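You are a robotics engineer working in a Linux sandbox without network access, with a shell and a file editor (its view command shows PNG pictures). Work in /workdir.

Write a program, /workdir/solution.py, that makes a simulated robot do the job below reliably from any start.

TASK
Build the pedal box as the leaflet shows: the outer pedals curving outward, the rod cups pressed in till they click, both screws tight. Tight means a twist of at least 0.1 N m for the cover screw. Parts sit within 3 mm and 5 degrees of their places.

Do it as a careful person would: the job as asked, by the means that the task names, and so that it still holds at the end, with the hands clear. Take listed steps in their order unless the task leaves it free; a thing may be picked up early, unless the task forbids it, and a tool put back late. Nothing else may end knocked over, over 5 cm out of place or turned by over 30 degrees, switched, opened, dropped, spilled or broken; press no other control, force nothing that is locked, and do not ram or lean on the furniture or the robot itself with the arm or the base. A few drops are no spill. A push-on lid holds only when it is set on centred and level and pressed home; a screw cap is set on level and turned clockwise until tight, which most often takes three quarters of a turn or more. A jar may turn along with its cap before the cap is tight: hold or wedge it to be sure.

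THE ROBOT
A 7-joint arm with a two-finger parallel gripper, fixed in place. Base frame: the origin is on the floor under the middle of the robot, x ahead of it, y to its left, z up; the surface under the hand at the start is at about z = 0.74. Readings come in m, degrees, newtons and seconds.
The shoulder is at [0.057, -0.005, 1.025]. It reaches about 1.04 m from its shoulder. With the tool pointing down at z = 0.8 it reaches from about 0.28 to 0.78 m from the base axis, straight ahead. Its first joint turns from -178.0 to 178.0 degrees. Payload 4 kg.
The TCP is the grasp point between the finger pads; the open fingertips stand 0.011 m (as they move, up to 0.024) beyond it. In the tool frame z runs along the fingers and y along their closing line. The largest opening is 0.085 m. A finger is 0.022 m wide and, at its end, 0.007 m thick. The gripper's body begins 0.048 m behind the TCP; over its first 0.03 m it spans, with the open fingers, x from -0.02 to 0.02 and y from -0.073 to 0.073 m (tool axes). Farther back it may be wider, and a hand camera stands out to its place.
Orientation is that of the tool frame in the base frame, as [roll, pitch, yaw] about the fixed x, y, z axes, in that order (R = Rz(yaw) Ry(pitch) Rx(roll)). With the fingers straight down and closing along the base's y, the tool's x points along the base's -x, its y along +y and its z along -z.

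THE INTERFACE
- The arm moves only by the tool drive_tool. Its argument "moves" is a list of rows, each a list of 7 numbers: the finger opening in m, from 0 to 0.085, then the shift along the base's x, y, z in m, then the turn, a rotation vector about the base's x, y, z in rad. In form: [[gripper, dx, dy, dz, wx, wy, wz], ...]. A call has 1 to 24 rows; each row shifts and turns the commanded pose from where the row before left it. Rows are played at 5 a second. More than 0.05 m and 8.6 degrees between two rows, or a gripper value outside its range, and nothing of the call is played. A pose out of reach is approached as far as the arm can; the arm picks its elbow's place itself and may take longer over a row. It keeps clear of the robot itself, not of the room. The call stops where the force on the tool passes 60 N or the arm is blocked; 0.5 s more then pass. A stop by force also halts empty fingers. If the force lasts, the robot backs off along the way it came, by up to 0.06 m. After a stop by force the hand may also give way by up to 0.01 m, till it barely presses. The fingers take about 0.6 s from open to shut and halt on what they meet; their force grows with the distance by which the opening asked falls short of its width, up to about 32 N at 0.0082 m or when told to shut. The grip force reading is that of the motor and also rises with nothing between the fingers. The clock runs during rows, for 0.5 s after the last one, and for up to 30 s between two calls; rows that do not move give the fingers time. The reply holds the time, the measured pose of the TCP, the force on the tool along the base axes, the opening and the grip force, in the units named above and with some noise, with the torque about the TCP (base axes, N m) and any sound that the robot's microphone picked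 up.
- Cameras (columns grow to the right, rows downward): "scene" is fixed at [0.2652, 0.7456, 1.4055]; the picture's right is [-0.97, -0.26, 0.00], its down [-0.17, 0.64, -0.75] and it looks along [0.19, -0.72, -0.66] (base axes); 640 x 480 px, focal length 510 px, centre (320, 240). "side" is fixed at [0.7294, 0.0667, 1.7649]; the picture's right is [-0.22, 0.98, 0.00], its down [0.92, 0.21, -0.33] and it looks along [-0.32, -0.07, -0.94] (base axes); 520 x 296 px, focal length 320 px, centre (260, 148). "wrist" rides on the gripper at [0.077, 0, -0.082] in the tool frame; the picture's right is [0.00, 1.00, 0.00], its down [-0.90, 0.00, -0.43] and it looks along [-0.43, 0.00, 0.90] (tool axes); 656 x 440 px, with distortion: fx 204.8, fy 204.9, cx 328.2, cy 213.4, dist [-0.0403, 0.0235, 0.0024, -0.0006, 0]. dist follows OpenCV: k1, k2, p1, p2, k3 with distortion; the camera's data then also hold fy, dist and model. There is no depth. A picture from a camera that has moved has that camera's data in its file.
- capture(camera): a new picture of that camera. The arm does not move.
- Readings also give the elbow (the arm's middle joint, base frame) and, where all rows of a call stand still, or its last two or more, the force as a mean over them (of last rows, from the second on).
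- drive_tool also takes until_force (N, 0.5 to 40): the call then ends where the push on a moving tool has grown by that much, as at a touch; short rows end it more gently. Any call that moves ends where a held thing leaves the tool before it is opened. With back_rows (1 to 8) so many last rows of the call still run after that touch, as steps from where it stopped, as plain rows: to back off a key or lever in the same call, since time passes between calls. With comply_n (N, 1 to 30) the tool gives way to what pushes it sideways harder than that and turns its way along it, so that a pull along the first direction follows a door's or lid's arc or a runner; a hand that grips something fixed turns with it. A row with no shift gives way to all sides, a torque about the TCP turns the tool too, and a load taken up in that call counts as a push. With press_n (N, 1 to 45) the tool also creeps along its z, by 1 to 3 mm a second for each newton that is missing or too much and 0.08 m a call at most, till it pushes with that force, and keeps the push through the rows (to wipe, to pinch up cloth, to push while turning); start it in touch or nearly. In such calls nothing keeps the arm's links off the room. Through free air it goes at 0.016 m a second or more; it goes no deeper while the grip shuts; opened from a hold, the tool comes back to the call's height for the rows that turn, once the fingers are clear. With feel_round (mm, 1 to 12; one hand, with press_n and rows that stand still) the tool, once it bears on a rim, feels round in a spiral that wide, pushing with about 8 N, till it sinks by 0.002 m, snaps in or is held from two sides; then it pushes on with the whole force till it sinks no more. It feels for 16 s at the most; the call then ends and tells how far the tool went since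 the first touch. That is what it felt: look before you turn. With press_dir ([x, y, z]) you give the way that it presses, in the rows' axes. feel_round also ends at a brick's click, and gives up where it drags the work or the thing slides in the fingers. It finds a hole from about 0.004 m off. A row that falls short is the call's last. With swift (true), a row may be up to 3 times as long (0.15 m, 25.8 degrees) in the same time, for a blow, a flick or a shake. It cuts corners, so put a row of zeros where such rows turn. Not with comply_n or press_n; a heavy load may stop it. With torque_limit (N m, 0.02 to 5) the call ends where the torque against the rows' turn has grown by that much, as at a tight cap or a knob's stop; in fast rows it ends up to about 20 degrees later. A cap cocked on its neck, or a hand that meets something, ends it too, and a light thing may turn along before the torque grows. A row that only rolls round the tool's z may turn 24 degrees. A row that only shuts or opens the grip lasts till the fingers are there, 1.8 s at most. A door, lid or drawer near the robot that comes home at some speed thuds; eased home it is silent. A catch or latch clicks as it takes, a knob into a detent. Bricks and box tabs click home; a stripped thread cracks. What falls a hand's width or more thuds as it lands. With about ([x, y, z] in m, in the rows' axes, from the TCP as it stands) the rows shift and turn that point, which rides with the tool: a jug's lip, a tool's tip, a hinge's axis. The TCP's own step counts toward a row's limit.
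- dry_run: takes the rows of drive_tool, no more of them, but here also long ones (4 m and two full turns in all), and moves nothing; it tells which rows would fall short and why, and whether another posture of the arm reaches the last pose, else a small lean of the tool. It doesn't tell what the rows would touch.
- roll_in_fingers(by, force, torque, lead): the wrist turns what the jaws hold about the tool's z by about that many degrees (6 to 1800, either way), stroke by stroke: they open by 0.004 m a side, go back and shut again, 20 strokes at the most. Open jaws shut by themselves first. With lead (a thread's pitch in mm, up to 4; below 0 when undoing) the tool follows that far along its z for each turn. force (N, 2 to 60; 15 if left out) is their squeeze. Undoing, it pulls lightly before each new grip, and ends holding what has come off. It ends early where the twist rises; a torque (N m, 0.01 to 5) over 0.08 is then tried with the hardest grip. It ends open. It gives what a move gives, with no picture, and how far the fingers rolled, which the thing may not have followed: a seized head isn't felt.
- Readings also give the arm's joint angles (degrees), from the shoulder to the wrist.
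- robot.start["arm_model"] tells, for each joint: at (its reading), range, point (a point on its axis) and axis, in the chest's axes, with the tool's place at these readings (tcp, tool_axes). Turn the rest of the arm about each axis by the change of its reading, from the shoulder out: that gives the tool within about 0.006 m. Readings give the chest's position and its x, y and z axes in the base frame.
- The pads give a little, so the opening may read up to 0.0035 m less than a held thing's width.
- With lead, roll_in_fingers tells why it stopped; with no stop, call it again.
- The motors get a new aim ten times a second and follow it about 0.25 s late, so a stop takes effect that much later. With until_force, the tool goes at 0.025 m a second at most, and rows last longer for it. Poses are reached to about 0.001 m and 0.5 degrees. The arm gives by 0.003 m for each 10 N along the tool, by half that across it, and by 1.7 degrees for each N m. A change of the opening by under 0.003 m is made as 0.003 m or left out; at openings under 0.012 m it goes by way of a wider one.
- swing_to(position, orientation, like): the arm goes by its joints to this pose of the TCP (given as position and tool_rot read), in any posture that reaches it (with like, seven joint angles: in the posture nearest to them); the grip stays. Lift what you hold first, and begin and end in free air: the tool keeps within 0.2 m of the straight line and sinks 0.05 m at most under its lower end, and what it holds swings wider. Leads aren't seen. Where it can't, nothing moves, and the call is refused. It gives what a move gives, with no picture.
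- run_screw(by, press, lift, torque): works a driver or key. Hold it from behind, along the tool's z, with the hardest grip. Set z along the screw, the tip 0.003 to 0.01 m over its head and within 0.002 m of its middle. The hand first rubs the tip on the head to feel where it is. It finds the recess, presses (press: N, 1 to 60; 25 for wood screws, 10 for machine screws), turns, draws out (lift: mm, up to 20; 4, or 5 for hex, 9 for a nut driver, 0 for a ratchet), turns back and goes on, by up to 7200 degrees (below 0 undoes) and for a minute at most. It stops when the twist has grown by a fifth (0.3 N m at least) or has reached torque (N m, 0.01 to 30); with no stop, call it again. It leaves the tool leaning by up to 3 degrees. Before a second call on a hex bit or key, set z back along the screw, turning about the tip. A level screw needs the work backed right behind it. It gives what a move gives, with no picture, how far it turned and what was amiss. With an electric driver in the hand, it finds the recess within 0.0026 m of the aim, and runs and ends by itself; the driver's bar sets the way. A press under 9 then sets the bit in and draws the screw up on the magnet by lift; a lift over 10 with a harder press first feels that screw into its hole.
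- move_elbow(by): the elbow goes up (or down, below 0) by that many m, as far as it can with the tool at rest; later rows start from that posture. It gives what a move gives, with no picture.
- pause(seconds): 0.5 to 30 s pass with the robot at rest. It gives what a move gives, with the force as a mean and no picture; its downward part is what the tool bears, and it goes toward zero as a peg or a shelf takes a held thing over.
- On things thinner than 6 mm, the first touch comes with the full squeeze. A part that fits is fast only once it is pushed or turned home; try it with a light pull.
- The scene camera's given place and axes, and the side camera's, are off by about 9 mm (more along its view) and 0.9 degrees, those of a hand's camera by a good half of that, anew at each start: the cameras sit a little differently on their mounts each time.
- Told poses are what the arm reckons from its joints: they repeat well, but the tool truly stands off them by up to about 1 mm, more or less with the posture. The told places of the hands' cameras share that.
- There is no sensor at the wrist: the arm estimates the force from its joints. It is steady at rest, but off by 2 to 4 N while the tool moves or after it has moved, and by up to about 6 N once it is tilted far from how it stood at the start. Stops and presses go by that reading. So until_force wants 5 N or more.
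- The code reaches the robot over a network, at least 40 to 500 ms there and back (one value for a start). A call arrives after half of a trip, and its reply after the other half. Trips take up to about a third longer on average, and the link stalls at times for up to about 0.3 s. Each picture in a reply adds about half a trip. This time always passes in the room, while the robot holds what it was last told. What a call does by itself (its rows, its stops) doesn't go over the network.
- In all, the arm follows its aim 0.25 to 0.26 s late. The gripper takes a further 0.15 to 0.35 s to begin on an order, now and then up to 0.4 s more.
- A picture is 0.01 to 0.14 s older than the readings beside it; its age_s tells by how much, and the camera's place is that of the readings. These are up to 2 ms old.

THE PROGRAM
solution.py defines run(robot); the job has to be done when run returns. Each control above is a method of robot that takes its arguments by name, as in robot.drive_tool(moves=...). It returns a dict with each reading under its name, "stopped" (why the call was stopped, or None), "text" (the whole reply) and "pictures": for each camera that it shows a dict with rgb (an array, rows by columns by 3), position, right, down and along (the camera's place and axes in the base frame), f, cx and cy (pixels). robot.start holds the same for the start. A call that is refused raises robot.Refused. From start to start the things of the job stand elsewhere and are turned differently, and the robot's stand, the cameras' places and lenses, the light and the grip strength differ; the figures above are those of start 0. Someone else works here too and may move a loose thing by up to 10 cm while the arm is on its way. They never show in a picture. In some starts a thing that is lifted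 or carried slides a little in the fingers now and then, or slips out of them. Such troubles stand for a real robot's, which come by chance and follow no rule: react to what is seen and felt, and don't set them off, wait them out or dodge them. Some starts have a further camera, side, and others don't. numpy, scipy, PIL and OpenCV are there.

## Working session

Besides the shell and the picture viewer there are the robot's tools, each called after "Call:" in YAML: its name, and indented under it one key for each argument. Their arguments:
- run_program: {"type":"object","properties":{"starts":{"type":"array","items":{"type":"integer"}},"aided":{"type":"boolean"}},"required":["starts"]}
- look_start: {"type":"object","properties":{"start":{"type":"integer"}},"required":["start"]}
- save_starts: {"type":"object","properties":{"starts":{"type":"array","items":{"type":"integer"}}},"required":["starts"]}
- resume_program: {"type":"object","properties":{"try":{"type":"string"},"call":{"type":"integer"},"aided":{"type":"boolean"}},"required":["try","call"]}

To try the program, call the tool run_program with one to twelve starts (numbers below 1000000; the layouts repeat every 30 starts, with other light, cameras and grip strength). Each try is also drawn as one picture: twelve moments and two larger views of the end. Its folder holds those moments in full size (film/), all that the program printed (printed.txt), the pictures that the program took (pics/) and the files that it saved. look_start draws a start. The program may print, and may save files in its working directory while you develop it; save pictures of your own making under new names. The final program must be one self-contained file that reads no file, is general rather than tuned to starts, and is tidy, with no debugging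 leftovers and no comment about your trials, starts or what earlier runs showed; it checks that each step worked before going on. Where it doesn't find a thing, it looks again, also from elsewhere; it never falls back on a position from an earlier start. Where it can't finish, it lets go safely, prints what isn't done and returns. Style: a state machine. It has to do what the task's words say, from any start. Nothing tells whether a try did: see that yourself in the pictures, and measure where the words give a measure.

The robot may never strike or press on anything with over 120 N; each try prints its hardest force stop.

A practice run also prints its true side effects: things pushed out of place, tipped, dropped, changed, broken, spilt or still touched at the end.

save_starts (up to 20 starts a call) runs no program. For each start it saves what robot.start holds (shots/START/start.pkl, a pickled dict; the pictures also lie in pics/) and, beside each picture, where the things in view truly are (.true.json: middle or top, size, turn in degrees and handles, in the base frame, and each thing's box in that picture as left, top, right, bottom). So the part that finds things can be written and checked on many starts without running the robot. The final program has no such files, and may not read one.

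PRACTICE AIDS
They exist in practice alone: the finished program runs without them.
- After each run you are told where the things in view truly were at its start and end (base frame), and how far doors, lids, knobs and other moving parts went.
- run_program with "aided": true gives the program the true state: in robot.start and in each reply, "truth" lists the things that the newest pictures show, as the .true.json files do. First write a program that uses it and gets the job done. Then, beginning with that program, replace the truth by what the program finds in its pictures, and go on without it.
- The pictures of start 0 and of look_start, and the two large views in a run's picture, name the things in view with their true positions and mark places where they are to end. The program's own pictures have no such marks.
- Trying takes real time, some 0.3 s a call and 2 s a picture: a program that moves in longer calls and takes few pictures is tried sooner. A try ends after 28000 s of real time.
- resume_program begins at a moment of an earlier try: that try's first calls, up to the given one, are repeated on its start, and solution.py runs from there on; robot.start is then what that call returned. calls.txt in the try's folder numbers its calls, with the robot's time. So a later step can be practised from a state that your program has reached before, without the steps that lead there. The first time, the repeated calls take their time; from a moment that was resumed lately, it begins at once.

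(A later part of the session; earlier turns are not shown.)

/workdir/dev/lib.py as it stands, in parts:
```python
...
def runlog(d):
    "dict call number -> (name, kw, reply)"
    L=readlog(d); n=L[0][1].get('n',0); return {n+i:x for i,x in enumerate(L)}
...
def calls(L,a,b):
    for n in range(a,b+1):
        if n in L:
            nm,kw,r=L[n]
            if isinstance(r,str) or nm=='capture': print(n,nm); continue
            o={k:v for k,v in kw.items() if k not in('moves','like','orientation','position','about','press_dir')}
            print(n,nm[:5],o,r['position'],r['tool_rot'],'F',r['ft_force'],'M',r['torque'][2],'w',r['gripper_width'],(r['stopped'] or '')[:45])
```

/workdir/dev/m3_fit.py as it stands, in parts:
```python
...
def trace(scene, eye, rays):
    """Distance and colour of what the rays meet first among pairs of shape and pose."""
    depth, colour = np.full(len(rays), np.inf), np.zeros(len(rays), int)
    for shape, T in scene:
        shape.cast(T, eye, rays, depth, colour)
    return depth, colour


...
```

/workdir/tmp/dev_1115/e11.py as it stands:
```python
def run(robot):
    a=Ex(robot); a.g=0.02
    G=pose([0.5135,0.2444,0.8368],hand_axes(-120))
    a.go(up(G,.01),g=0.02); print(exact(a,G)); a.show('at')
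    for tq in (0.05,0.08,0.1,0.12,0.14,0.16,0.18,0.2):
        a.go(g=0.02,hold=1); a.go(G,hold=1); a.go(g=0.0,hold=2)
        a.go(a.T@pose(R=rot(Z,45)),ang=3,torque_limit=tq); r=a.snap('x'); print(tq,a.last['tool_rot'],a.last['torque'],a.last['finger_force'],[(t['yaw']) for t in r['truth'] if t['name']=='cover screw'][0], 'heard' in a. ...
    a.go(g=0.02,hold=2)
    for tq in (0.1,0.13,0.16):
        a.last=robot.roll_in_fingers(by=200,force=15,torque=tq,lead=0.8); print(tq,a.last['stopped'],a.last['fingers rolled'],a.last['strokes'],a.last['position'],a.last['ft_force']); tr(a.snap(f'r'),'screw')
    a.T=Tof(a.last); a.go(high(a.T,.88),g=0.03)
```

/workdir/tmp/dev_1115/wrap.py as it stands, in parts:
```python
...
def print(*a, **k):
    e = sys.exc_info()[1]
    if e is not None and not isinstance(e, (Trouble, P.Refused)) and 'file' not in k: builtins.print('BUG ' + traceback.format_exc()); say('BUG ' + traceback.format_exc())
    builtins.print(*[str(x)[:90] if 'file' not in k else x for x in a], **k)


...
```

Call:
run_program:
  starts: [163,170,171,172,173,174,175,176,177,178]
  aided: true

```text
start 163: the program ran to its end; ended at 1806 s after 983 calls; force stops 0; side effects: none; picture: runs/041_start163/film.png
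truly, at the start (base frame, m): pedal box middle [0.391, 0.05, 0.772], turned 94.0 degrees; felt buffer middle [0.658, 0.217, 0.749], turned -11.0 degrees; soft pedal middle [0.441, 0.376, 0.748], turned -90.0 degrees; felt buffer middle [0.742, -0.198, 0.749], turned -161.0 degrees; sostenuto pedal middle [0.445, 0.233, 0.747], turned -92.0 degrees; felt buffer middle [0.658, -0.119, 0.749], turned -60.0 degrees; sustain pedal middle [0.419, 0.311, 0.748], turned -90.0 degrees; pedal box cover middle [0.403, -0.171, 0.768], turned 0.0 degrees; rod cup middle [0.553, 0.009, 0.749], turned 147.0 degrees; rod cup middle [0.46, 0.431, 0.749], turned -178.0 degrees; rod cup middle [0.614, 0.133, 0.749], turned 137.0 degrees; cover screw middle [0.698, -0.202, 0.744], turned 2.0 degrees; cover screw middle [0.353, -0.271, 0.744], turned -119.0 degrees; hammer head middle [0.426, 0.539, 0.778], turned -180.0 degrees; hammer head middle [0.382, 0.539, 0.778], turned -180.0 degrees; hammer head middle [0.47, 0.539, 0.778], turned -180.0 degrees
truly, at the end (base frame, m): pedal box middle [0.391, 0.05, 0.772], turned 94.0 degrees; felt buffer middle [0.44, -0.017, 0.759], turned -112.0 degrees; soft pedal middle [0.447, -0.023, 0.775], turned 94.0 degrees; felt buffer middle [0.431, 0.122, 0.759], turned 30.0 degrees; sostenuto pedal middle [0.442, 0.053, 0.775], turned 94.0 degrees; felt buffer middle [0.436, 0.053, 0.759], turned -42.0 degrees; sustain pedal middle [0.437, 0.128, 0.775], turned 93.0 degrees; pedal box cover middle [0.411, 0.052, 0.824], turned 94.0 degrees; rod cup middle [0.33, 0.117, 0.786], turned 133.0 degrees; rod cup middle [0.335, 0.046, 0.786], turned 30.0 degrees; rod cup middle [0.34, -0.024, 0.786], turned -61.0 degrees; cover screw middle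 [0.418, -0.064, 0.803], turned 90.0 degrees; cover screw middle [0.403, 0.167, 0.803], turned 170.0 degrees; cross screwdriver middle [0.611, 0.305, 0.755], turned 89.0 degrees; parts block middle [0.652, 0.062, 0.751], turned -89.0 degrees; leaflet middle [0.806, 0.113, 0.873], turned -95.0 degrees
The pedal box is built.

start 170: the program ran to its end; ended at 1992 s after 1061 calls; force stops 0; side effects: none; picture: runs/041_start170/film.png
truly, at the start (base frame, m): pedal box middle [0.461, 0.263, 0.772], turned -179.0 degrees; felt buffer middle [0.599, 0.129, 0.749], turned 144.0 degrees; soft pedal middle [0.473, 0.561, 0.748], turned -101.0 degrees; felt buffer middle [0.774, -0.029, 0.749], turned -45.0 degrees; sostenuto pedal middle [0.455, 0.376, 0.747], turned -90.0 degrees; felt buffer middle [0.734, -0.092, 0.749], turned -94.0 degrees; sustain pedal middle [0.469, 0.461, 0.748], turned -90.0 degrees; pedal box cover middle [0.463, -0.003, 0.768], turned -96.0 degrees; rod cup middle [0.396, 0.458, 0.764], turned 173.0 degrees; rod cup middle [0.695, 0.179, 0.749], turned -32.0 degrees; rod cup middle [0.696, 0.053, 0.749], turned 176.0 degrees; cover screw middle [0.68, 0.365, 0.744], turned -141.0 degrees; cover screw middle [0.667, -0.054, 0.744], turned -76.0 degrees; parts block middle [0.658, 0.23, 0.751], turned -90.0 degrees
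truly, at the end (base frame, m): pedal box middle [0.461, 0.263, 0.772], turned -179.0 degrees; felt buffer middle [0.461, 0.308, 0.759], turned -168.0 degrees; soft pedal middle [0.536, 0.315, 0.775], turned -179.0 degrees; felt buffer middle [0.391, 0.306, 0.759], turned -74.0 degrees; sostenuto pedal middle [0.461, 0.313, 0.775], turned -179.0 degrees; felt buffer middle [0.53, 0.31, 0.759], turned 41.0 degrees; sustain pedal middle [0.385, 0.312, 0.775], turned -178.0 degrees; pedal box cover middle [0.461, 0.283, 0.824], turned 1.0 degrees; rod cup middle [0.533, 0.208, 0.786], turned -67.0 degrees; rod cup middle [0.463, 0.207, 0.786], turned -64.0 degrees; rod cup middle [0.395, 0.205, 0.786], turned -81.0 degrees; cross screwdriver middle [0.671, 0.5, 0.755], turned 68.0 degrees; parts block middle [0.658, 0.23, 0.751], turned -90.0 degrees; hammer head middle [0.608, 0.689, 0.778], turned -180.0 degrees; hammer head middle [0.564, 0.689, 0.778], turned 180.0 degrees; leaflet middle [0.86, 0.262, 0.873], turned -93.0 degrees
fit_screw: the screw is not where it was seen
The pedal box is built.

start 171: the program ran to its end; ended at 2555 s after 1318 calls; force stops 0; side effects: none; picture: runs/041_start171/film.png
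truly, at the start (base frame, m): pedal box middle [0.535, 0.13, 0.772], turned -90.0 degrees; felt buffer middle [0.638, -0.075, 0.749], turned -178.0 degrees; soft pedal middle [0.481, 0.442, 0.748], turned -85.0 degrees; felt buffer middle [0.621, -0.181, 0.749], turned 66.0 degrees; sostenuto pedal middle [0.491, 0.302, 0.747], turned -90.0 degrees; felt buffer middle [0.746, -0.15, 0.749], turned 96.0 degrees; sustain pedal middle [0.469, 0.361, 0.748], turned -90.0 degrees; pedal box cover middle [0.446, -0.143, 0.768], turned -142.0 degrees; rod cup middle [0.415, 0.03, 0.749], turned -179.0 degrees; rod cup middle [0.375, 0.209, 0.749], turned -62.0 degrees; rod cup middle [0.432, 0.07, 0.749], turned -27.0 degrees; cover screw middle [0.405, 0.121, 0.744], turned -157.0 degrees; cover screw middle [0.638, -0.13, 0.744], turned -17.0 degrees; parts block middle [0.658, 0.13, 0.751], turned -90.0 degrees; cross screwdriver middle [0.655, 0.412, 0.755], turned 90.0 degrees; leaflet middle [0.825, 0.127, 0.873], turned -82.0 degrees
truly, at the end (base frame, m): pedal box middle [0.535, 0.13, 0.772], turned -90.0 degrees; felt buffer middle [0.49, 0.13, 0.759], turned -87.0 degrees; soft pedal middle [0.484, 0.205, 0.775], turned -90.0 degrees; felt buffer middle [0.49, 0.2, 0.759], turned 161.0 degrees; sostenuto pedal middle [0.484, 0.131, 0.775], turned -91.0 degrees; felt buffer middle [0.49, 0.06, 0.759], turned -167.0 degrees; sustain pedal middle [0.484, 0.055, 0.775], turned -90.0 degrees; pedal box cover middle [0.515, 0.13, 0.824], turned -90.0 degrees; rod cup middle [0.591, 0.059, 0.786], turned -51.0 degrees; rod cup middle [0.591, 0.2, 0.786], turned -170.0 degrees; rod cup middle [0.591, 0.129, 0.786], turned -50.0 degrees; cross screwdriver middle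 [0.655, 0.409, 0.755], turned 88.0 degrees; parts block middle [0.658, 0.13, 0.751], turned -90.0 degrees; hammer head middle [0.608, 0.589, 0.778], turned -180.0 degrees; hammer head middle [0.564, 0.589, 0.778], turned 180.0 degrees; leaflet middle [0.825, 0.127, 0.873], turned -82.0 degrees
fit_felt: the arm was stopped on its way (the held thing left the tool; the commanded pose
fit_felt: the felt is not where it was seen
fit_felt: the felt is not where it was seen
fit_cup: the rod cup has slipped out of the fingers
The pedal box is built.

start 172: the program ran to its end; ended at 1969 s after 1111 calls; force stops 0; side effects: none; picture: runs/041_start172/film.png
truly, at the start (base frame, m): pedal box middle [0.635, 0.08, 0.772], turned -90.0 degrees; felt buffer middle [0.852, -0.115, 0.749], turned -77.0 degrees; soft pedal middle [0.596, 0.399, 0.748], turned -98.0 degrees; felt buffer middle [0.62, -0.301, 0.749], turned 149.0 degrees; sostenuto pedal middle [0.591, 0.252, 0.747], turned -90.0 degrees; felt buffer middle [0.845, -0.187, 0.749], turned 63.0 degrees; sustain pedal middle [0.565, 0.338, 0.748], turned -98.0 degrees; pedal box cover middle [0.659, -0.154, 0.768], turned -3.0 degrees; rod cup middle [0.723, 0.139, 0.749], turned -5.0 degrees; rod cup middle [0.686, 0.352, 0.75], turned -54.0 degrees; rod cup middle [0.601, 0.368, 0.749], turned 1.0 degrees; cover screw middle [0.479, -0.1, 0.744], turned -174.0 degrees; cover screw middle [0.47, 0.12, 0.744], turned 167.0 degrees; hammer head middle [0.532, 0.538, 0.778], turned -180.0 degrees; hammer head middle [0.576, 0.538, 0.778], turned -180.0 degrees; cross screwdriver middle [0.77, 0.313, 0.755], turned 90.0 degrees
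truly, at the end (base frame, m): pedal box middle [0.635, 0.08, 0.772], turned -90.0 degrees; felt buffer middle [0.591, 0.01, 0.759], turned -76.0 degrees; soft pedal middle [0.584, 0.156, 0.775], turned -90.0 degrees; felt buffer middle [0.59, 0.15, 0.759], turned -47.0 degrees; sostenuto pedal middle [0.584, 0.081, 0.775], turned -90.0 degrees; felt buffer middle [0.59, 0.081, 0.759], turned 99.0 degrees; sustain pedal middle [0.584, 0.005, 0.775], turned -90.0 degrees; pedal box cover middle [0.615, 0.081, 0.824], turned 90.0 degrees; rod cup middle [0.691, 0.011, 0.786], turned 170.0 degrees; rod cup middle [0.691, 0.151, 0.786], turned -171.0 degrees; rod cup middle [0.691, 0.081, 0.786], turned 172.0 degrees; cover screw middle [0.615, 0.196, 0.803], turned -145.0 degrees; cross screwdriver middle [0.769, 0.313, 0.755], turned 90.0 degrees; leaflet middle [0.945, 0.181, 0.873], turned -101.0 degrees; parts block middle [0.758, 0.08, 0.751], turned -90.0 degrees; hammer head middle [0.708, 0.538, 0.778], turned -180.0 degrees
fit_cup: the fingers did not close on the rod cup
The pedal box is built.

start 173: the program ran to its end; ended at 2035 s after 1187 calls; force stops 1, the hardest at 62 N; side effects: none; picture: runs/041_start173/film.png
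truly, at the start (base frame, m): pedal box middle [0.536, 0.176, 0.772], turned -91.0 degrees; felt buffer middle [0.806, -0.018, 0.749], turned 102.0 degrees; soft pedal middle [0.452, 0.509, 0.748], turned -109.0 degrees; felt buffer middle [0.488, 0.003, 0.749], turned 78.0 degrees; sostenuto pedal middle [0.491, 0.352, 0.747], turned -90.0 degrees; felt buffer middle [0.713, -0.129, 0.749], turned 49.0 degrees; sustain pedal middle [0.469, 0.411, 0.748], turned -90.0 degrees; pedal box cover middle [0.381, 0.085, 0.768], turned -89.0 degrees; rod cup middle [0.616, -0.038, 0.749], turned -154.0 degrees; rod cup middle [0.718, 0.306, 0.749], turned 29.0 degrees; rod cup middle [0.429, 0.492, 0.753], turned -135.0 degrees; cover screw middle [0.418, -0.123, 0.744], turned 176.0 degrees; cover screw middle [0.566, -0.068, 0.744], turned -137.0 degrees; parts block middle [0.658, 0.18, 0.751], turned -90.0 degrees; black plug middle [0.392, -0.261, 0.747], turned 0.0 degrees; red plug middle [0.47, -0.273, 0.747], turned 0.0 degrees
truly, at the end (base frame, m): pedal box middle [0.536, 0.176, 0.772], turned -92.0 degrees; felt buffer middle [0.49, 0.107, 0.759], turned 97.0 degrees; soft pedal middle [0.487, 0.253, 0.775], turned -92.0 degrees; felt buffer middle [0.493, 0.246, 0.759], turned -178.0 degrees; sostenuto pedal middle [0.485, 0.178, 0.775], turned -92.0 degrees; felt buffer middle [0.491, 0.177, 0.759], turned 164.0 degrees; sustain pedal middle [0.483, 0.102, 0.775], turned -92.0 degrees; pedal box cover middle [0.516, 0.176, 0.824], turned -92.0 degrees; rod cup middle [0.594, 0.243, 0.786], turned -71.0 degrees; rod cup middle [0.592, 0.174, 0.786], turned -55.0 degrees; rod cup middle [0.59, 0.103, 0.786], turned 0.0 degrees; cover screw middle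 [0.519, 0.292, 0.803], turned 60.0 degrees; cross screwdriver middle [0.669, 0.441, 0.755], turned 98.0 degrees; parts block middle [0.658, 0.18, 0.751], turned -90.0 degrees; leaflet middle [0.873, 0.239, 0.873], turned -90.0 degrees; hammer head middle [0.608, 0.639, 0.778], turned -180.0 degrees
fit_pedal: the cover has slipped out of the fingers
fit_pedal: the cover has slipped out of the fingers
fit_pedal: the rod cup is not where it was seen
The pedal box is built.

start 174: the program ran to its end; ended at 2595 s after 1522 calls; force stops 0; side effects: none; picture: runs/041_start174/film.png
truly, at the start (base frame, m): pedal box middle [0.585, 0.024, 0.772], turned -90.0 degrees; felt buffer middle [0.815, -0.31, 0.749], turned 104.0 degrees; soft pedal middle [0.533, 0.385, 0.748], turned -88.0 degrees; felt buffer middle [0.699, -0.166, 0.749], turned -40.0 degrees; sostenuto pedal middle [0.555, 0.196, 0.747], turned -88.0 degrees; felt buffer middle [0.529, -0.328, 0.749], turned 24.0 degrees; sustain pedal middle [0.515, 0.29, 0.748], turned -92.0 degrees; pedal box cover middle [0.532, -0.205, 0.768], turned 0.0 degrees; rod cup middle [0.467, -0.01, 0.749], turned 156.0 degrees; rod cup middle [0.681, 0.244, 0.749], turned 17.0 degrees; rod cup middle [0.746, 0.095, 0.749], turned -101.0 degrees; cover screw middle [0.765, -0.224, 0.744], turned -157.0 degrees; cover screw middle [0.753, -0.155, 0.744], turned -2.0 degrees; black plug middle [0.442, -0.411, 0.747], turned 0.0 degrees; white plug middle [0.402, -0.441, 0.747], turned 0.0 degrees; red plug middle [0.52, -0.423, 0.747], turned 0.0 degrees
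truly, at the end (base frame, m): pedal box middle [0.584, 0.023, 0.772], turned -90.0 degrees; felt buffer middle [0.539, -0.046, 0.759], turned 94.0 degrees; soft pedal middle [0.534, 0.1, 0.775], turned -90.0 degrees; felt buffer middle [0.54, 0.094, 0.759], turned -10.0 degrees; sostenuto pedal middle [0.533, 0.025, 0.775], turned -90.0 degrees; felt buffer middle [0.539, 0.024, 0.759], turned 164.0 degrees; sustain pedal middle [0.533, -0.052, 0.775], turned -90.0 degrees; pedal box cover middle [0.564, 0.024, 0.824], turned 90.0 degrees; rod cup middle [0.641, 0.094, 0.786], turned 116.0 degrees; rod cup middle [0.64, -0.047, 0.786], turned -147.0 degrees; rod cup middle [0.64, 0.024, 0.786], turned 128.0 degrees; cross screwdriver middle [0.72, 0.288, 0.755], turned 86.0 degrees; parts block middle [0.708, 0.03, 0.751], turned -90.0 degrees; leaflet middle [0.905, 0.029, 0.873], turned -97.0 degrees; hammer head middle [0.658, 0.488, 0.778], turned -180.0 degrees; hammer head middle [0.614, 0.488, 0.778], turned 180.0 degrees
fit_cup: the arm was stopped on its way (the held thing left the tool; the commanded pose 
fit_cup: the fingers did not close on the rod cup
fit_cup: the rod cup has slipped out of the fingers
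fit_cup: the hand was stopped short of its aim (stopped in row 8: the held thing left the 
The pedal box is built.

start 175: the program ran to its end; ended at 1765 s after 914 calls; force stops 0; side effects: none; picture: runs/041_start175/film.png
truly, at the start (base frame, m): pedal box middle [0.424, 0.006, 0.772], turned 3.0 degrees; felt buffer middle [0.403, 0.141, 0.749], turned -94.0 degrees; soft pedal middle [0.45, 0.387, 0.748], turned -89.0 degrees; felt buffer middle [0.664, 0.103, 0.749], turned -67.0 degrees; sostenuto pedal middle [0.426, 0.243, 0.747], turned -93.0 degrees; felt buffer middle [0.684, -0.169, 0.749], turned -106.0 degrees; sustain pedal middle [0.409, 0.316, 0.748], turned -90.0 degrees; pedal box cover middle [0.444, -0.201, 0.768], turned 5.0 degrees; rod cup middle [0.528, 0.402, 0.753], turned 125.0 degrees; rod cup middle [0.488, 0.428, 0.749], turned -124.0 degrees; rod cup middle [0.419, 0.116, 0.749], turned -66.0 degrees; cover screw middle [0.49, 0.17, 0.744], turned 103.0 degrees; cover screw middle [0.446, 0.169, 0.744], turned -155.0 degrees; parts block middle [0.608, 0.08, 0.751], turned -90.0 degrees; red plug middle [0.42, -0.373, 0.747], turned 0.0 degrees; yellow plug middle [0.459, -0.379, 0.747], turned 0.0 degrees
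truly, at the end (base frame, m): pedal box middle [0.424, 0.006, 0.772], turned 2.0 degrees; felt buffer middle [0.356, -0.042, 0.759], turned -138.0 degrees; soft pedal middle [0.35, -0.048, 0.775], turned 2.0 degrees; felt buffer middle [0.426, -0.039, 0.759], turned -35.0 degrees; sostenuto pedal middle [0.425, -0.045, 0.775], turned 2.0 degrees; felt buffer middle [0.496, -0.036, 0.759], turned -43.0 degrees; sustain pedal middle [0.502, -0.042, 0.775], turned 2.0 degrees; pedal box cover middle [0.424, -0.014, 0.824], turned 2.0 degrees; rod cup middle [0.492, 0.065, 0.786], turned -113.0 degrees; rod cup middle [0.353, 0.059, 0.786], turned -70.0 degrees; rod cup middle [0.422, 0.062, 0.786], turned -93.0 degrees; cross screwdriver middle [0.632, 0.306, 0.755], turned 95.0 degrees; parts block middle [0.608, 0.08, 0.751], turned -90.0 degrees; leaflet middle [0.826, 0.072, 0.873], turned -92.0 degrees; hammer head middle [0.558, 0.539, 0.778], turned -180.0 degrees; hammer head middle [0.514, 0.539, 0.778], turned 180.0 degrees
The pedal box is built.

start 176: the program ran to its end; ended at 2374 s after 1339 calls; force stops 0; side effects: pd cup3 on the floor; picture: runs/041_start176/film.png
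truly, at the start (base frame, m): pedal box middle [0.588, 0.13, 0.772], turned 89.0 degrees; felt buffer middle [0.564, -0.199, 0.749], turned 81.0 degrees; soft pedal middle [0.496, 0.463, 0.748], turned -97.0 degrees; felt buffer middle [0.889, -0.074, 0.749], turned -41.0 degrees; sostenuto pedal middle [0.541, 0.302, 0.747], turned -90.0 degrees; felt buffer middle [0.779, 0.065, 0.749], turned -156.0 degrees; sustain pedal middle [0.519, 0.361, 0.748], turned -90.0 degrees; pedal box cover middle [0.547, -0.112, 0.768], turned -1.0 degrees; rod cup middle [0.475, 0.206, 0.749], turned 12.0 degrees; rod cup middle [0.721, -0.036, 0.749], turned 71.0 degrees; rod cup middle [0.439, 0.166, 0.749], turned 20.0 degrees; cover screw middle [0.478, 0.091, 0.744], turned 155.0 degrees; cover screw middle [0.522, -0.021, 0.744], turned 139.0 degrees; white plug middle [0.402, -0.341, 0.747], turned 0.0 degrees; black plug middle [0.442, -0.311, 0.747], turned 0.0 degrees; blue plug middle [0.481, -0.351, 0.747], turned 0.0 degrees
truly, at the end (base frame, m): pedal box middle [0.588, 0.13, 0.772], turned 89.0 degrees; felt buffer middle [0.633, 0.059, 0.759], turned 36.0 degrees; soft pedal middle [0.638, 0.053, 0.775], turned 88.0 degrees; felt buffer middle [0.634, 0.199, 0.759], turned 78.0 degrees; sostenuto pedal middle [0.639, 0.129, 0.775], turned 89.0 degrees; felt buffer middle [0.633, 0.129, 0.759], turned -20.0 degrees; sustain pedal middle [0.641, 0.204, 0.775], turned 89.0 degrees; pedal box cover middle [0.547, -0.112, 0.768], turned -1.0 degrees; rod cup middle [0.532, 0.131, 0.786], turned 122.0 degrees; rod cup middle [0.531, 0.061, 0.786], turned 113.0 degrees; rod cup middle [-0.835, 0.976, 0.014], turned -122.0 degrees; cover screw middle [0.478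, 0.091, 0.744], turned 155.0 degrees; cover screw middle [0.522, -0.021, 0.744], turned 139.0 degrees; parts block middle [0.708, 0.13, 0.751], turned -90.0 degrees; cross screwdriver middle [0.769, 0.34, 0.755], turned 86.0 degrees; black plug middle [0.442, -0.311, 0.747], turned 0.0 degrees
fit_felt: the arm was stopped on its way (the held thing left the tool; the commanded pose
fit_cup: the arm was stopped on its way (the held thing left the tool; the commanded pose 
fit_cup: the arm was stopped on its way (the held thing left the tool; the commanded pose 
fit_cup: not seen: rod cup
fit_cup: not seen: rod cup
fit_cup: not seen: rod cup
fit_cup: not seen: rod cup
fit_cup: not seen: rod cup
Not done: 1 rod cups to press in, 1 cover to put on, 2 screws to set in

start 177: the program ran to its end; ended at 1960 s after 937 calls; force stops 0; side effects: none; picture: runs/041_start177/film.png
truly, at the start (base frame, m): pedal box middle [0.46, 0.221, 0.772], turned -39.0 degrees; felt buffer middle [0.715, 0.054, 0.749], turned 116.0 degrees; soft pedal middle [0.482, 0.555, 0.748], turned -83.0 degrees; felt buffer middle [0.767, 0.015, 0.749], turned -174.0 degrees; sostenuto pedal middle [0.491, 0.402, 0.747], turned -90.0 degrees; felt buffer middle [0.829, -0.015, 0.749], turned 145.0 degrees; sustain pedal middle [0.469, 0.461, 0.748], turned -90.0 degrees; pedal box cover middle [0.514, -0.019, 0.768], turned 2.0 degrees; rod cup middle [0.521, 0.547, 0.763], turned -171.0 degrees; rod cup middle [0.682, 0.106, 0.749], turned 93.0 degrees; rod cup middle [0.646, 0.079, 0.749], turned -62.0 degrees; cover screw middle [0.741, 0.399, 0.744], turned 5.0 degrees; cover screw middle [0.532, -0.152, 0.744], turned -149.0 degrees; yellow plug middle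 [0.509, -0.229, 0.747], turned 0.0 degrees; red plug middle [0.47, -0.223, 0.747], turned 0.0 degrees; blue plug middle [0.431, -0.251, 0.747], turned 0.0 degrees
truly, at the end (base frame, m): pedal box middle [0.46, 0.221, 0.772], turned -39.0 degrees; felt buffer middle [0.432, 0.186, 0.759], turned 167.0 degrees; soft pedal middle [0.369, 0.229, 0.775], turned -39.0 degrees; felt buffer middle [0.378, 0.23, 0.759], turned -4.0 degrees; sostenuto pedal middle [0.428, 0.182, 0.775], turned -38.0 degrees; felt buffer middle [0.486, 0.143, 0.759], turned 137.0 degrees; sustain pedal middle [0.487, 0.134, 0.775], turned -39.0 degrees; pedal box cover middle [0.447, 0.206, 0.824], turned 141.0 degrees; rod cup middle [0.551, 0.22, 0.786], turned -140.0 degrees; rod cup middle [0.44, 0.309, 0.786], turned 102.0 degrees; rod cup middle [0.494, 0.266, 0.786], turned 88.0 degrees; cross screwdriver middle [0.66, 0.48, 0.755], turned 90.0 degrees; parts block middle [0.658, 0.23, 0.751], turned -90.0 degrees; leaflet middle [0.866, 0.264, 0.873], turned -89.0 degrees; hammer head middle [0.608, 0.688, 0.778], turned -180.0 degrees; hammer head middle [0.564, 0.688, 0.778], turned 180.0 degrees
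The pedal box is built.

start 178: the program ran to its end; ended at 2611 s after 1358 calls; force stops 0; side effects: none; picture: runs/041_start178/film.png
truly, at the start (base frame, m): pedal box middle [0.611, 0.141, 0.772], turned -90.0 degrees; felt buffer middle [0.504, -0.212, 0.749], turned -2.0 degrees; soft pedal middle [0.591, 0.441, 0.748], turned -92.0 degrees; felt buffer middle [0.504, 0.002, 0.749], turned 126.0 degrees; sostenuto pedal middle [0.49, 0.195, 0.747], turned -2.0 degrees; felt buffer middle [0.824, 0.052, 0.749], turned 35.0 degrees; sustain pedal middle [0.569, 0.361, 0.748], turned -90.0 degrees; pedal box cover middle [0.603, -0.096, 0.768], turned -1.0 degrees; rod cup middle [0.556, 0.445, 0.763], turned 14.0 degrees; rod cup middle [0.53, 0.334, 0.749], turned -113.0 degrees; rod cup middle [0.818, -0.092, 0.749], turned 42.0 degrees; cover screw middle [0.82, 0.012, 0.744], turned 29.0 degrees; cover screw middle [0.709, 0.296, 0.744], turned -107.0 degrees; parts block middle [0.758, 0.13, 0.751], turned -90.0 degrees
truly, at the end (base frame, m): pedal box middle [0.612, 0.141, 0.772], turned -90.0 degrees; felt buffer middle [0.567, 0.141, 0.759], turned 118.0 degrees; soft pedal middle [0.56, 0.216, 0.775], turned -90.0 degrees; felt buffer middle [0.566, 0.21, 0.759], turned -158.0 degrees; sostenuto pedal middle [0.56, 0.14, 0.775], turned -89.0 degrees; felt buffer middle [0.567, 0.071, 0.759], turned 37.0 degrees; sustain pedal middle [0.561, 0.065, 0.775], turned -90.0 degrees; pedal box cover middle [0.592, 0.141, 0.824], turned 90.0 degrees; rod cup middle [0.667, 0.141, 0.786], turned -169.0 degrees; rod cup middle [0.668, 0.071, 0.786], turned 173.0 degrees; rod cup middle [0.667, 0.211, 0.786], turned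 -67.0 degrees; cross screwdriver middle [0.789, 0.389, 0.748], turned 86.0 degrees; parts block middle [0.758, 0.13, 0.751], turned -90.0 degrees; leaflet middle [0.972, 0.189, 0.873], turned -89.0 degrees; hammer head middle [0.708, 0.589, 0.778], turned -180.0 degrees; hammer head middle [0.664, 0.589, 0.778], turned 180.0 degrees
fit_screw: the screw has slipped out of the fingers
tighten: the screwdriver has slipped out of the fingers
The pedal box is built.
```

```bash
cd /workdir/dev; python fin.py '041_*' | cut -c1-130; grep -B7 -A3 "TROUBLE the arm was stopped" ../runs/041_start176/trace.txt | tail -22 | cut -c1-130; grep -B5 -A5 -i "force" ../runs/041_start173/trace.txt | cut -c1-150 | head -24; tail -16 ../runs/041_start178/trace.txt | cut -c1-130
```

```text
start163 [-1,1,0]+0/0 [-1,0,0]+0/0 [-1,0,0]-1/0 sight 2 twists 9 [[27, 0], [0, 38]] probes 25 cpu ['138']
start170 [0,1,0]+0/0 [-1,2,0]+0/0 [0,1,0]+1/0 sight 2 twists 9 [[0, 34], [31, 0]] probes 26 cpu ['141']
start171 [1,1,0]+0/0 [-1,1,0]-1/0 [-1,0,0]+0/0 sight 2 twists 12 [[24, 0], [0, 44]] probes 25 cpu ['177']
start172 [-1,0,0]+0/0 [-1,0,0]+0/0 [-1,0,0]+0/0 sight 2 twists 8 [[255], [126]] probes 28 cpu ['142']
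start173 [0,0,0]+0/0 [0,0,0]+0/0 [0,1,0]+0/0 sight 2 twists 7 [[0, 34], [40, 0]] probes 24 cpu ['162']
start174 [-2,2,0]+0/0 [-2,1,0]+0/0 [-1,1,0]+0/0 sight 3 twists 9 [[28], [12]] probes 28 cpu ['233']
start175 [0,0,0]+0/0 [-1,0,0]+0/0 [1,1,0]+0/0 sight 2 twists 9 [[49, 0], [0, 29]] probes 23 cpu ['124']
start176 [-1,0,0]-1/0 [0,0,0]+0/0 [-1,0,0]+0/0 sight 0 twists 0 [] probes 15 cpu ['270']
start177 [0,0,0]+0/0 [0,1,0]+1/0 [0,1,0]+0/0 sight 2 twists 8 [[38], [0, 25]] probes 24 cpu ['118']
start178 [0,0,0]+0/0 [1,0,0]+1/0 [0,1,0]+0/0 sight 2 twists 9 [[0, 44], [34, 0]] probes 30 cpu ['155']
[553 949s] TAKE rod cup at [0.476, 0.206, 0.749] (12,35,0) c6/4
[562 962s]   confirm True moved[-0.6, 0.7, 0.0] up0.00 err[0, 0, 0] tilt90
[571 978s]   load None d[0.0, 0.0, 0.0] r[0.0, 0.0, 0.0] err[0, 0, 0] tilt89
[571 978s]   took (12,35,0) w11.9 c6
[576 994s]    heard: thud
[576 994s]    stop: the held thing left the tool; the commanded pose is now the measured one
[576 994s] TROUBLE the arm was stopped on its way (the held thing left the tool; the commanded pose is now the measured one)
[576 994s] == recover
[577 995s] == survey
[640 1097s] stock missing [] cpu 111
--
[707 1215s]   lower -1.5 (100,11,0) F[2.3, 0.8, 0.6]
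[709 1219s] TAKE rod cup at [0.439, 0.171, 0.749] (100,-55,0) c2/3
[721 1236s]   confirm True moved[1.1, 1.0, 0.0] up0.00 err[0, 0, 0] tilt90
[730 1252s]   load 0.48 d[0.4, -0.0, 0.9] r[0.0, 0.3, -0.0] err[0, 0, 1] tilt90
[730 1252s]   took (101,-55,0) w11.6 c2
[731 1255s]    heard: thud
[731 1255s]    stop: the held thing left the tool; the commanded pose is now the measured one
[731 1255s] TROUBLE the arm was stopped on its way (the held thing left the tool; the commanded pose is now the measured one)
[731 1255s] == recover
[732 1256s]    heard: thud, thud, thud, thud
[732 1256s] == survey
[1049 1652s]   box 0.73 moved[0.3, -0.7] err[0, 0, 0] tilt0
[1055 1660s]   lower 2.1 (210,0,0) F[0.3, -1.3, 2.2]
[1059 1730s]   roll 684.0 z0.8365 F[0.8, -2.6, 2.2]
[1063 1790s]   roll 720.0 z0.8372 F[0.5, -2.0, 2.2]
[1068 1859s]   roll 411.0 z0.8371 F[0.2, -0.6, 2.5]
[1073 1872s]    stop: the force on the tool passed its limit at 62 N (the readings are from after the stop); the commanded pose is n
[1073 1872s]   roll 0.0 z0.8370 F[-1.7, -3.7, 5.7]
[1084 1885s]   sits 0.45 d[0.1, 1.0, -0.1] err[-1, 0, -1] tilt0
[1084 1885s] TAKE screwdriver at [0.669, 0.442, 0.752] (278,-52,0) c1/3
[1097 1905s]   confirm True moved[-0.2, 0.1, 0.0] up0.06 err[0, -2, -3] tilt0
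[1106 1919s]   load 0.7 d[0.5, 0.0, 1.2] r[-0.3, -0.9, 0.2] err[0, -1, -4] tilt0
[1309 2528s]    stop: stopped in row 4: the torque grew by the amount asked; the commanded pose is now the measured one
[1309 2528s]   twist True 4 dz0.1 M-0.35 F[3.5, 0.9, 1.6]
[1311 2532s]    stop: stopped in row 5: the torque grew by the amount asked; the commanded pose is now the measured one
[1311 2532s]   twist True 10 dz-0.3 M0.04 F[2.2, -0.5, 1.8]
[1316 2538s]   TIGHT [-98.0, -112.0] -> [-132.0, -112.0]
[1316 2538s]  down at [0.653, -0.015, 0.747]
[1322 2550s]   load 0.72 d[-0.9, -0.1, -1.5] r[0.2, 2.3, -0.1] err[0, 0, 3] tilt176
[1326 2557s]   lower -1.1 (240,-54,0) F[2.8, 0.6, 1.1]
[1328 2562s] TAKE screwdriver at [0.604, -0.104, 0.752] (241,-52,0) c0/2
[1337 2572s]   confirm True moved[0.5, -1.5, 0.0] up0.06 err[0, -1, 4] tilt173
[1346 2588s]   load 0.71 d[0.1, -0.0, 0.7] r[0.1, -0.7, -0.0] err[0, 0, 3] tilt173
[1346 2588s]   took (240,-52,0) w33.3 c4
[1346 2588s]  down at [0.794, 0.49, 0.747]
[1352 2598s]   load 0.77 d[-0.4, 0.1, 0.4] r[-0.1, 0.1, 0.1] err[0, 0, 4] tilt173
[1356 2607s]   lower -0.7 (267,-53,0) F[0.5, 0.7, 2.6]
[1358 2610s] END cpu 155
```

```bash
cd /workdir/dev; cat > x1.py <<'EOF'
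from lib import *
import re
L=runlog('041_start176'); calls(L,727,733); print(L[731][1])
L=runlog('041_start173'); calls(L,1068,1074); print(L[1073][2]['text'][:400])
# all natural slips: which call, how long after the grip, where
rows=[]
for d in sorted(glob.glob('../runs/0[234]*_start*')):
    if not os.path.exists(d+'/trace.txt') or os.path.basename(d)[:3] in('037','038','039') or int(os.path.basename(d)[:3])<29: continue
    L=runlog(os.path.basename(d)); tg=0; p0=None
    for n in sorted(L):
        nm,kw,r=L[n]
        if isinstance(r,str) or nm=='capture' or 'text' not in r: continue
        if nm=='drive_tool' and kw['moves'][0][0]==0 and prev!=0: tg=r['time']; p0=np.array(r['position'])
        if nm=='drive_tool': prev=kw['moves'][0][0]
        else: prev=globals().get('prev',1)
        if 'left the tool' in r['text']: rows.append((round(r['time']-tg),nm[:2],round(np.linalg.norm(r['position']-p0)*100),round(r['position'][2]*100-74),round(r['position'][0]*100)))
print(len(rows),sorted(rows))
EOF
python x1.py
```

```text
727 drive {} [0.4362, 0.1958, 0.7644] [-179.9, -55.1, -79.8] F [-0.8, -2.8, 1.3] M 0.05 w 0.0116 
728 drive {} [0.4359, 0.1956, 0.839] [-179.9, -55.1, -79.9] F [-0.7, -2.4, -0.3] M -0.07 w 0.0116 
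729 pause {'seconds': 0.5} [0.4359, 0.1957, 0.8388] [-179.9, -55.1, -79.8] F [-0.6, -2.4, -0.4] M -0.08 w 0.0116 
730 capture
731 swing {} [0.4525, 0.224, 0.9325] [-167.7, -43.7, -89.0] F [-0.2, -3.6, -0.8] M -0.1 w 0.0 the held thing left the tool; the commanded p
732 drive {} [0.4524, 0.224, 0.9324] [-167.7, -43.7, -89.0] F [-0.2, -3.5, -0.7] M -0.09 w 0.0 
733 pause {'seconds': 0.5} [0.4524, 0.224, 0.9325] [-167.7, -43.7, -89.0] F [-0.2, -3.5, -0.7] M -0.1 w 0.0 
{'position': [0.452331144342905, 0.22334878394828037, 0.9322992636092579], 'orientation': [-167.7776412055218, -43.57882928367461, -89.08789844721997], 'like': [61.2, 43.1, 14.1, 83.4, 28.4, 81.0, -144.2]}
1068 roll_ {'by': 720, 'force': 15, 'torque': 0.12, 'lead': 0.3} [0.5194, 0.2921, 0.8371] [179.8, 0.0, 166.8] F [0.2, -0.6, 2.5] M 0.22 w 0.0172 
1069 drive {} [0.5194, 0.2921, 0.8371] [179.8, 0.0, 166.8] F [0.4, -0.7, 2.6] M 0.19 w 0.0204 
1070 drive {} [0.5188, 0.2915, 0.8376] [179.9, 0.1, 166.8] F [1.3, -0.9, 2.4] M 0.14 w 0.0204 
1071 drive {} [0.519, 0.2918, 0.8375] [179.8, 0.0, 166.8] F [1.4, -1.2, 2.8] M 0.21 w 0.0204 
1072 drive {} [0.5189, 0.2922, 0.8377] [-179.5, -0.1, 167.3] F [0.2, -1.5, 1.9] M 0.16 w 0.0204 
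1073 roll_ {'by': 720, 'force': 15, 'torque': 0.12, 'lead': 0.3} [0.4949, 0.304, 0.837] [177.3, 1.9, -6.0] F [-1.7, -3.7, 5.7] M 0.07 w 0.0008 the force on the tool passed its limit at 62 
1074 drive {} [0.4957, 0.3036, 0.836] [177.4, 1.7, -6.4] F [0.5, -1.6, 5.1] M 0.14 w 0.0188 
time: 1871.8
position: [0.4949, 0.304, 0.837]
tool_rot: [177.3, 1.9, -6.0]
ft_force: [-1.7, -3.7, 5.7]
torque: [0.36, -0.16, 0.07]
gripper_width: 0.0008
finger_force: 0.0
joint angles: [71.0, 67.7, 81.8, 83.2, -64.0, 86.7, 3.5]
elbow: [0.1979, 0.3668, 1.1789]
chest position: [-0.0002, 0.0003, 1.0249]
chest axes: [[1.0, 0.0001, 0.0001], [-0.0001, 1.0, 0.0001], [-0.0001, -0.0001, 1.0]]
stops so far:
56 [(1, 'dr', 4, 8, 64), (1, 'dr', 4, 10, 46), (1, 'dr', 5, 7, 65), (1, 'dr', 5, 8, 50), (1, 'dr', 5, 10, 38), (1, 'dr', 5, 10, 38), (2, 'dr', 5, 8, 67), (2, 'dr', 5, 10, 47), (2, 'dr', 5, 10, 54), (2, 'dr', 6, 9, 53), (2, 'dr', 6, 11, 52), (2, 'dr', 7, 9, 56), (2, 'dr', 7, 10, 34), (2, 'dr', 7, 10, 39), (2, 'dr', 7, 10, 65), (2, 'dr', 7, 10, 71), (2, 'dr', 7, 11, 50), (2, 'dr', 7, 11, 61), (2, 'dr', 7, 13, 46), (2, 'dr', 8, 10, 45), (2, 'dr', 8, 10, 46), (2, 'dr', 8, 10, 49), (5, 'sw', 7, 10, 54), (5, 'sw', 8, 10, 44), (5, 'sw', 9, 11, 37), (5, 'sw', 11, 13, 53), (5, 'sw', 16, 19, 69), (5, 'sw', 17, 19, 44), (6, 'sw', 8, 11, 76), (6, 'sw', 14, 16, 58), (6, 'sw', 17, 11, 53), (6, 'sw', 17, 19, 45), (6, 'sw', 20, 10, 37), (6, 'sw', 22, 10, 66), (6, 'sw', 29, 31, 50), (7, 'sw', 13, 11, 38), (7, 'sw', 14, 16, 48), (7, 'sw', 17, 11, 64), (7, 'sw', 18, 19, 53), (8, 'sw', 20, 15, 41), (8, 'sw', 39, 11, 36), (9, 'dr', 14, 6, 64), (9, 'sw', 20, 18, 49), (9, 'sw', 42, 11, 40), (12, 'sw', 36, 11, 57), (18, 'dr', 29, 8, 44), (19, 'dr', 4, 6, 69), (19, 'sw', 11, 14, 47), (20, 'sw', 34, 11, 40), (21, 'dr', 34, 8,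 64), (23, 'dr', 45, 9, 66), (25, 'dr', 38, 6, 49), (38, 'sw', 45, 24, 42), (96, 'dr', 47, 24, 58), (132, 'sw', 14, 16, 71), (133, 'sw', 28, 25, 64)]
```

```bash
cd /workdir/dev; cat > x1.py <<'EOF'
from lib import *
L=runlog('041_start173')
for n in range(1052,1074):
    nm,kw,r=L[n]
    if nm.startswith('roll') or L[n+1][0].startswith('roll'): print(n,nm[:4],r['tool_rot'][2],r['joint angles'],r.get('fingers rolled'),r['time'],r['stopped'])
print(L[1073][2]['text'][380:])
rows=[]
for d in sorted(glob.glob('../runs/0[34]*_start*')):
    if not os.path.exists(d+'/trace.txt'): continue
    L=runlog(os.path.basename(d))
    for n in sorted(L):
        nm,kw,r=L[n]
        if nm.startswith('roll') and n-1 in L and not isinstance(r,str):
            a=L[n-1][2]; rows.append((a['joint angles'][6],r['joint angles'][6],round(np.linalg.norm(np.subtract(r['position'],a['position']))*1000,1),r.get('fingers rolled'),(r['stopped'] or '')[:14],os.path.basename(d)))
print(len(rows)); print(np.histogram([r[0] for r in rows],range(-180,181,30))[0]); print([r for r in rows if r[2]>2.5 or abs(r[0]-r[1])>100])
EOF
python x1.py
```

```text
1058 driv 29.5 [31.4, 43.3, -1.5, 82.7, 1.2, 53.9, -3.8] None 1662.2 None
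1059 roll -115.8 [50.4, 46.1, 32.4, 83.5, -27.1, 58.2, -127.5] 684.0 1730.5 None
1062 driv -115.8 [50.4, 46.2, 32.4, 83.2, -27.0, 58.5, -127.5] None 1733.0 None
1063 roll -115.6 [49.1, 46.0, 30.7, 82.9, -26.2, 58.6, -127.9] 720.0 1790.0 None
1067 driv -115.6 [49.6, 45.8, 31.0, 83.5, -25.9, 57.8, -128.1] None 1793.8 None
1068 roll 166.8 [68.9, 77.0, 96.2, 84.2, -77.8, 97.3, -176.5] 411.0 1859.2 None
1072 driv 167.3 [68.0, 83.2, 105.0, 83.5, -84.2, 105.7, -175.4] None 1863.2 None
1073 roll -6.0 [71.0, 67.7, 81.8, 83.2, -64.0, 86.7, 3.5] 0.0 1871.8 the force on the tool passed its limit at 62 N (the readings are from after the stop); the commanded pose is now the measured one
 1.0]]
stops so far: 1, the hardest at 62 N
stopped: the force on the tool passed its limit at 62 N (the readings are from after the stop); the commanded pose is now the measured one
fingers rolled: 0.0
strokes: 0
355
[60 66 63 31 15 87 32  0  1  0  0  0]
[(-3.4, -111.0, np.float64(0.9), 495.0, '', '030_start13'), (1.1, -138.5, np.float64(1.1), 532.0, 'the twist at t', '030_start13'), (-4.0, -104.1, np.float64(0.9), 659.0, '', '030_start15'), (-0.6, -127.2, np.float64(1.6), 520.0, '', '030_start15'), (-1.2, -168.6, np.float64(2.1), 560.0, '', '030_start18'), (-168.2, -34.4, np.float64(1.2), 233.0, 'the twist at t', '030_start18'), (1.4, -133.3, np.float64(0.9), 306.0, 'it turns too h', '030_start18'), (-2.6, -126.9, np.float64(1.1), 686.0, '', '030_start19'), (-2.9, -140.8, np.float64(1.1), 697.0, '', '030_start20'), (-3.3, -154.7, np.float64(1.0), 539.0, '', '030_start21'), (-155.6, -15.8, np.float64(0.8), 293.0, 'the twist at t', '030_start21'), (4.4, -142.3, np.float64(1.2), 720.0, '', '031_start16'), (-142.3, -34.7, np.float64(0.3), 273.0, 'the twist at t', '031_start16'), (-1.0, -175.1, np.float64(0.9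), 539.0, '', '032_start14'), (-165.5, -53.5, np.float64(1.5), 270.0, 'the twist at t', '032_start14'), (-0.2, -113.2, np.float64(1.3), 685.0, '', '032_start14'), (-2.6, -53.8, np.float64(2.6), 596.0, '', '032_start17'), (-96.6, 59.0, np.float64(0.9), 511.0, 'the twist at t', '032_start23'), (-1.2, -118.8, np.float64(1.0), 500.0, '', '032_start24'), (1.5, -109.6, np.float64(1.4), 489.0, 'the twist at t', '032_start24'), (-109.6, 8.1, np.float64(0.4), 398.0, '', '032_start24'), (0.8, -114.3, np.float64(1.2), 537.0, '', '032_start25'), (0.1, -169.2, np.float64(1.9), 567.0, '', '032_start25'), (-2.1, -105.9, np.float64(0.9), 537.0, '', '032_start26'), (0.0, -155.1, np.float64(1.3), 570.0, '', '032_start26'), (-155.6, -32.6, np.float64(1.1), 203.0, 'the twist at t', '032_start26'), (-5.1, 78.1, np.float64(7.3), 630.0, 'the grip shut ', '032_start27'), (78.1, -155.5, np.float64(10.5), 619.0, '', '032_start27'), (-156.8, -58.8, np.float64(10.7), 451.0, 'the twist at t', '032_start27'), (-1.6, -167.9, np.float64(1.1), 620.0, '', '032_start27'), (-135.1, -10.8, np.float64(1.4), 266.0, 'the twist at t', '032_start27'), (-3.0, -160.1, np.float64(0.7), 720.0, '', '032_start28'), (-2.6, -138.7, np.float64(1.3), 707.0, '', '032_start29'), (-131.8, -23.2, np.float64(1.3), 103.0, 'the twist at t', '032_start29'), (0.0, -168.4, np.float64(1.5), 560.0, '', '032_start29'), (0.3, -115.1, np.float64(1.4), 676.0, '', '034_start120'), (-3.5, -126.9, np.float64(0.6), 685.0, '', '034_start131'), (-0.4, -147.1, np.float64(1.2), 356.0, 'the twist at t', '034_start131'), (-148.0, -11.4, np.float64(0.7), 429.0, 'the twist at t', '034_start131'), (-6.0, -157.7, np.float64(1.1), 580.0, '', '034_start132'), (-4.8, -146.2, np.float64(1.0), 500.0, 'it turns too h', '034_start133'), (1.1, -117.8, np.float64(1.2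), 514.0, '', '034_start133'), (-1.3, -158.7, np.float64(1.5), 720.0, '', '034_start134'), (0.9, -173.3, np.float64(1.5), 581.0, '', '034_start134'), (-3.0, -153.3, np.float64(1.5), 720.0, '', '034_start136'), (-0.1, -135.2, np.float64(1.4), 491.0, 'it turns too h', '034_start136'), (-4.0, -141.6, np.float64(1.4), 707.0, '', '034_start137'), (-3.3, -168.9, np.float64(1.3), 560.0, '', '034_start138'), (1.1, -134.5, np.float64(1.0), 708.0, '', '034_start138'), (-134.7, -15.0, np.float64(0.7), 86.0, 'the twist at t', '034_start138'), (-0.2, -120.6, np.float64(1.1), 499.0, '', '034_start139'), (-1.8, -143.2, np.float64(1.1), 708.0, '', '035_start130'), (-3.2, -118.9, np.float64(0.9), 685.0, '', '035_start130'), (-4.7, -115.7, np.float64(0.7), 496.0, '', '035_start137'), (-2.0, -165.4, np.float64(1.1), 720.0, '', '035_start137'), (-156.4, -19.1, np.float64(1.5), 180.0, 'it turns too h', '035_start137'), (-3.0, -162.1, np.float64(0.2), 720.0, '', '035_start140'), (-5.3, -109.1, np.float64(1.3), 485.0, '', '035_start140'), (-2.8, -106.4, np.float64(1.5), 663.0, '', '035_start141'), (-166.0, -32.0, np.float64(1.8), 193.0, 'the twist at t', '035_start141'), (0.1, -142.0, np.float64(1.7), 536.0, '', '035_start141'), (0.3, -141.3, np.float64(1.4), 707.0, '', '035_start142'), (-141.9, -18.0, np.float64(1.0), 75.0, 'the twist at t', '035_start142'), (-2.9, -160.2, np.float64(1.4), 544.0, '', '035_start143'), (-161.6, -36.2, np.float64(0.9), 243.0, 'the twist at t', '035_start143'), (-1.1, -118.8, np.float64(1.7), 559.0, '', '035_start144'), (1.0, -154.1, np.float64(2.1), 548.0, '', '035_start144'), (-153.6, -27.0, np.float64(1.5), 236.0, 'the twist at t', '035_start144'), (0.4, -159.8, np.float64(0.8), 556.0, '', '035_start145'), (-159.5, -37.4, np.float64(1.2), 203.0, 'the twist at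 t', '035_start145'), (1.4, -151.3, np.float64(1.3), 586.0, '', '035_start145'), (-2.3, -136.5, np.float64(1.3), 521.0, '', '038_start153'), (-2.1, -122.7, np.float64(1.0), 683.0, '', '039_start152'), (5.1, -148.1, np.float64(1.4), 532.0, '', '040_start160'), (-47.2, -175.3, np.float64(1.9), 710.0, '', '040_start160'), (-171.6, -46.1, np.float64(2.7), 192.0, 'the grip shut ', '040_start161'), (-134.7, 69.6, np.float64(1.7), 237.0, 'the twist at t', '040_start161'), (-4.9, -147.5, np.float64(1.3), 720.0, '', '040_start162'), (-1.0, -158.7, np.float64(0.5), 720.0, '', '040_start164'), (-158.3, -18.7, np.float64(0.8), 187.0, 'it turns too h', '040_start164'), (-0.1, -137.3, np.float64(1.4), 536.0, '', '040_start164'), (-3.1, -155.8, np.float64(1.7), 720.0, '', '040_start165'), (-1.6, -102.5, np.float64(1.4), 489.0, '', '040_start165'), (-3.8, -141.5, np.float64(2.2), 707.0, '', '040_start166'), (-5.4, -141.3, np.float64(1.1), 706.0, '', '040_start167'), (-135.0, -28.6, np.float64(0.9), 95.0, 'the twist at t', '040_start167'), (1.9, -105.4, np.float64(1.4), 673.0, '', '040_start168'), (-105.5, -47.4, np.float64(3.0), 284.0, 'the twist at t', '040_start168'), (-2.7, -154.8, np.float64(1.2), 720.0, '', '040_start169'), (0.3, -170.0, np.float64(1.2), 570.0, '', '040_start169'), (-174.9, -57.5, np.float64(0.6), 271.0, 'the twist at t', '040_start169'), (-2.3, -174.9, np.float64(1.5), 580.0, '', '041_start163'), (-173.8, -50.3, np.float64(1.5), 252.0, 'the twist at t', '041_start163'), (2.5, -134.3, np.float64(1.7), 573.0, '', '041_start163'), (-6.4, -152.9, np.float64(0.7), 720.0, '', '041_start170'), (-2.8, -160.6, np.float64(2.2), 720.0, '', '041_start170'), (-161.5, -31.3, np.float64(0.6), 211.0, 'the twist at t', '041_start170'), (0.2, -176.5, np.float64(0.7), 390.0, '', '041_start171'),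 (-147.6, -25.2, np.float64(1.0), 93.0, 'the twist at t', '041_start171'), (-0.8, -140.1, np.float64(1.4), 698.0, '', '041_start172'), (0.3, -121.4, np.float64(2.1), 505.0, '', '041_start172'), (-0.6, -145.8, np.float64(1.0), 720.0, '', '041_start173'), (-3.8, -127.5, np.float64(1.0), 684.0, '', '041_start173'), (-175.4, 3.5, np.float64(26.8), 0.0, 'the force on t', '041_start173'), (-1.7, -152.9, np.float64(1.1), 720.0, '', '041_start174'), (1.3, -147.5, np.float64(0.8), 720.0, '', '041_start174'), (-87.9, 69.6, np.float64(1.9), 336.0, 'it turns too h', '041_start174'), (0.0, -147.8, np.float64(1.2), 720.0, '', '041_start175'), (1.2, -114.8, np.float64(1.4), 720.0, '', '041_start175'), (-115.2, -113.3, np.float64(2.7), 720.0, '', '041_start175'), (-6.0, -134.6, np.float64(1.4), 698.0, '', '041_start177'), (-1.8, -112.5, np.float64(1.2), 494.0, '', '041_start177'), (-2.4, -140.1, np.float64(1.6), 697.0, '', '041_start178')]
```

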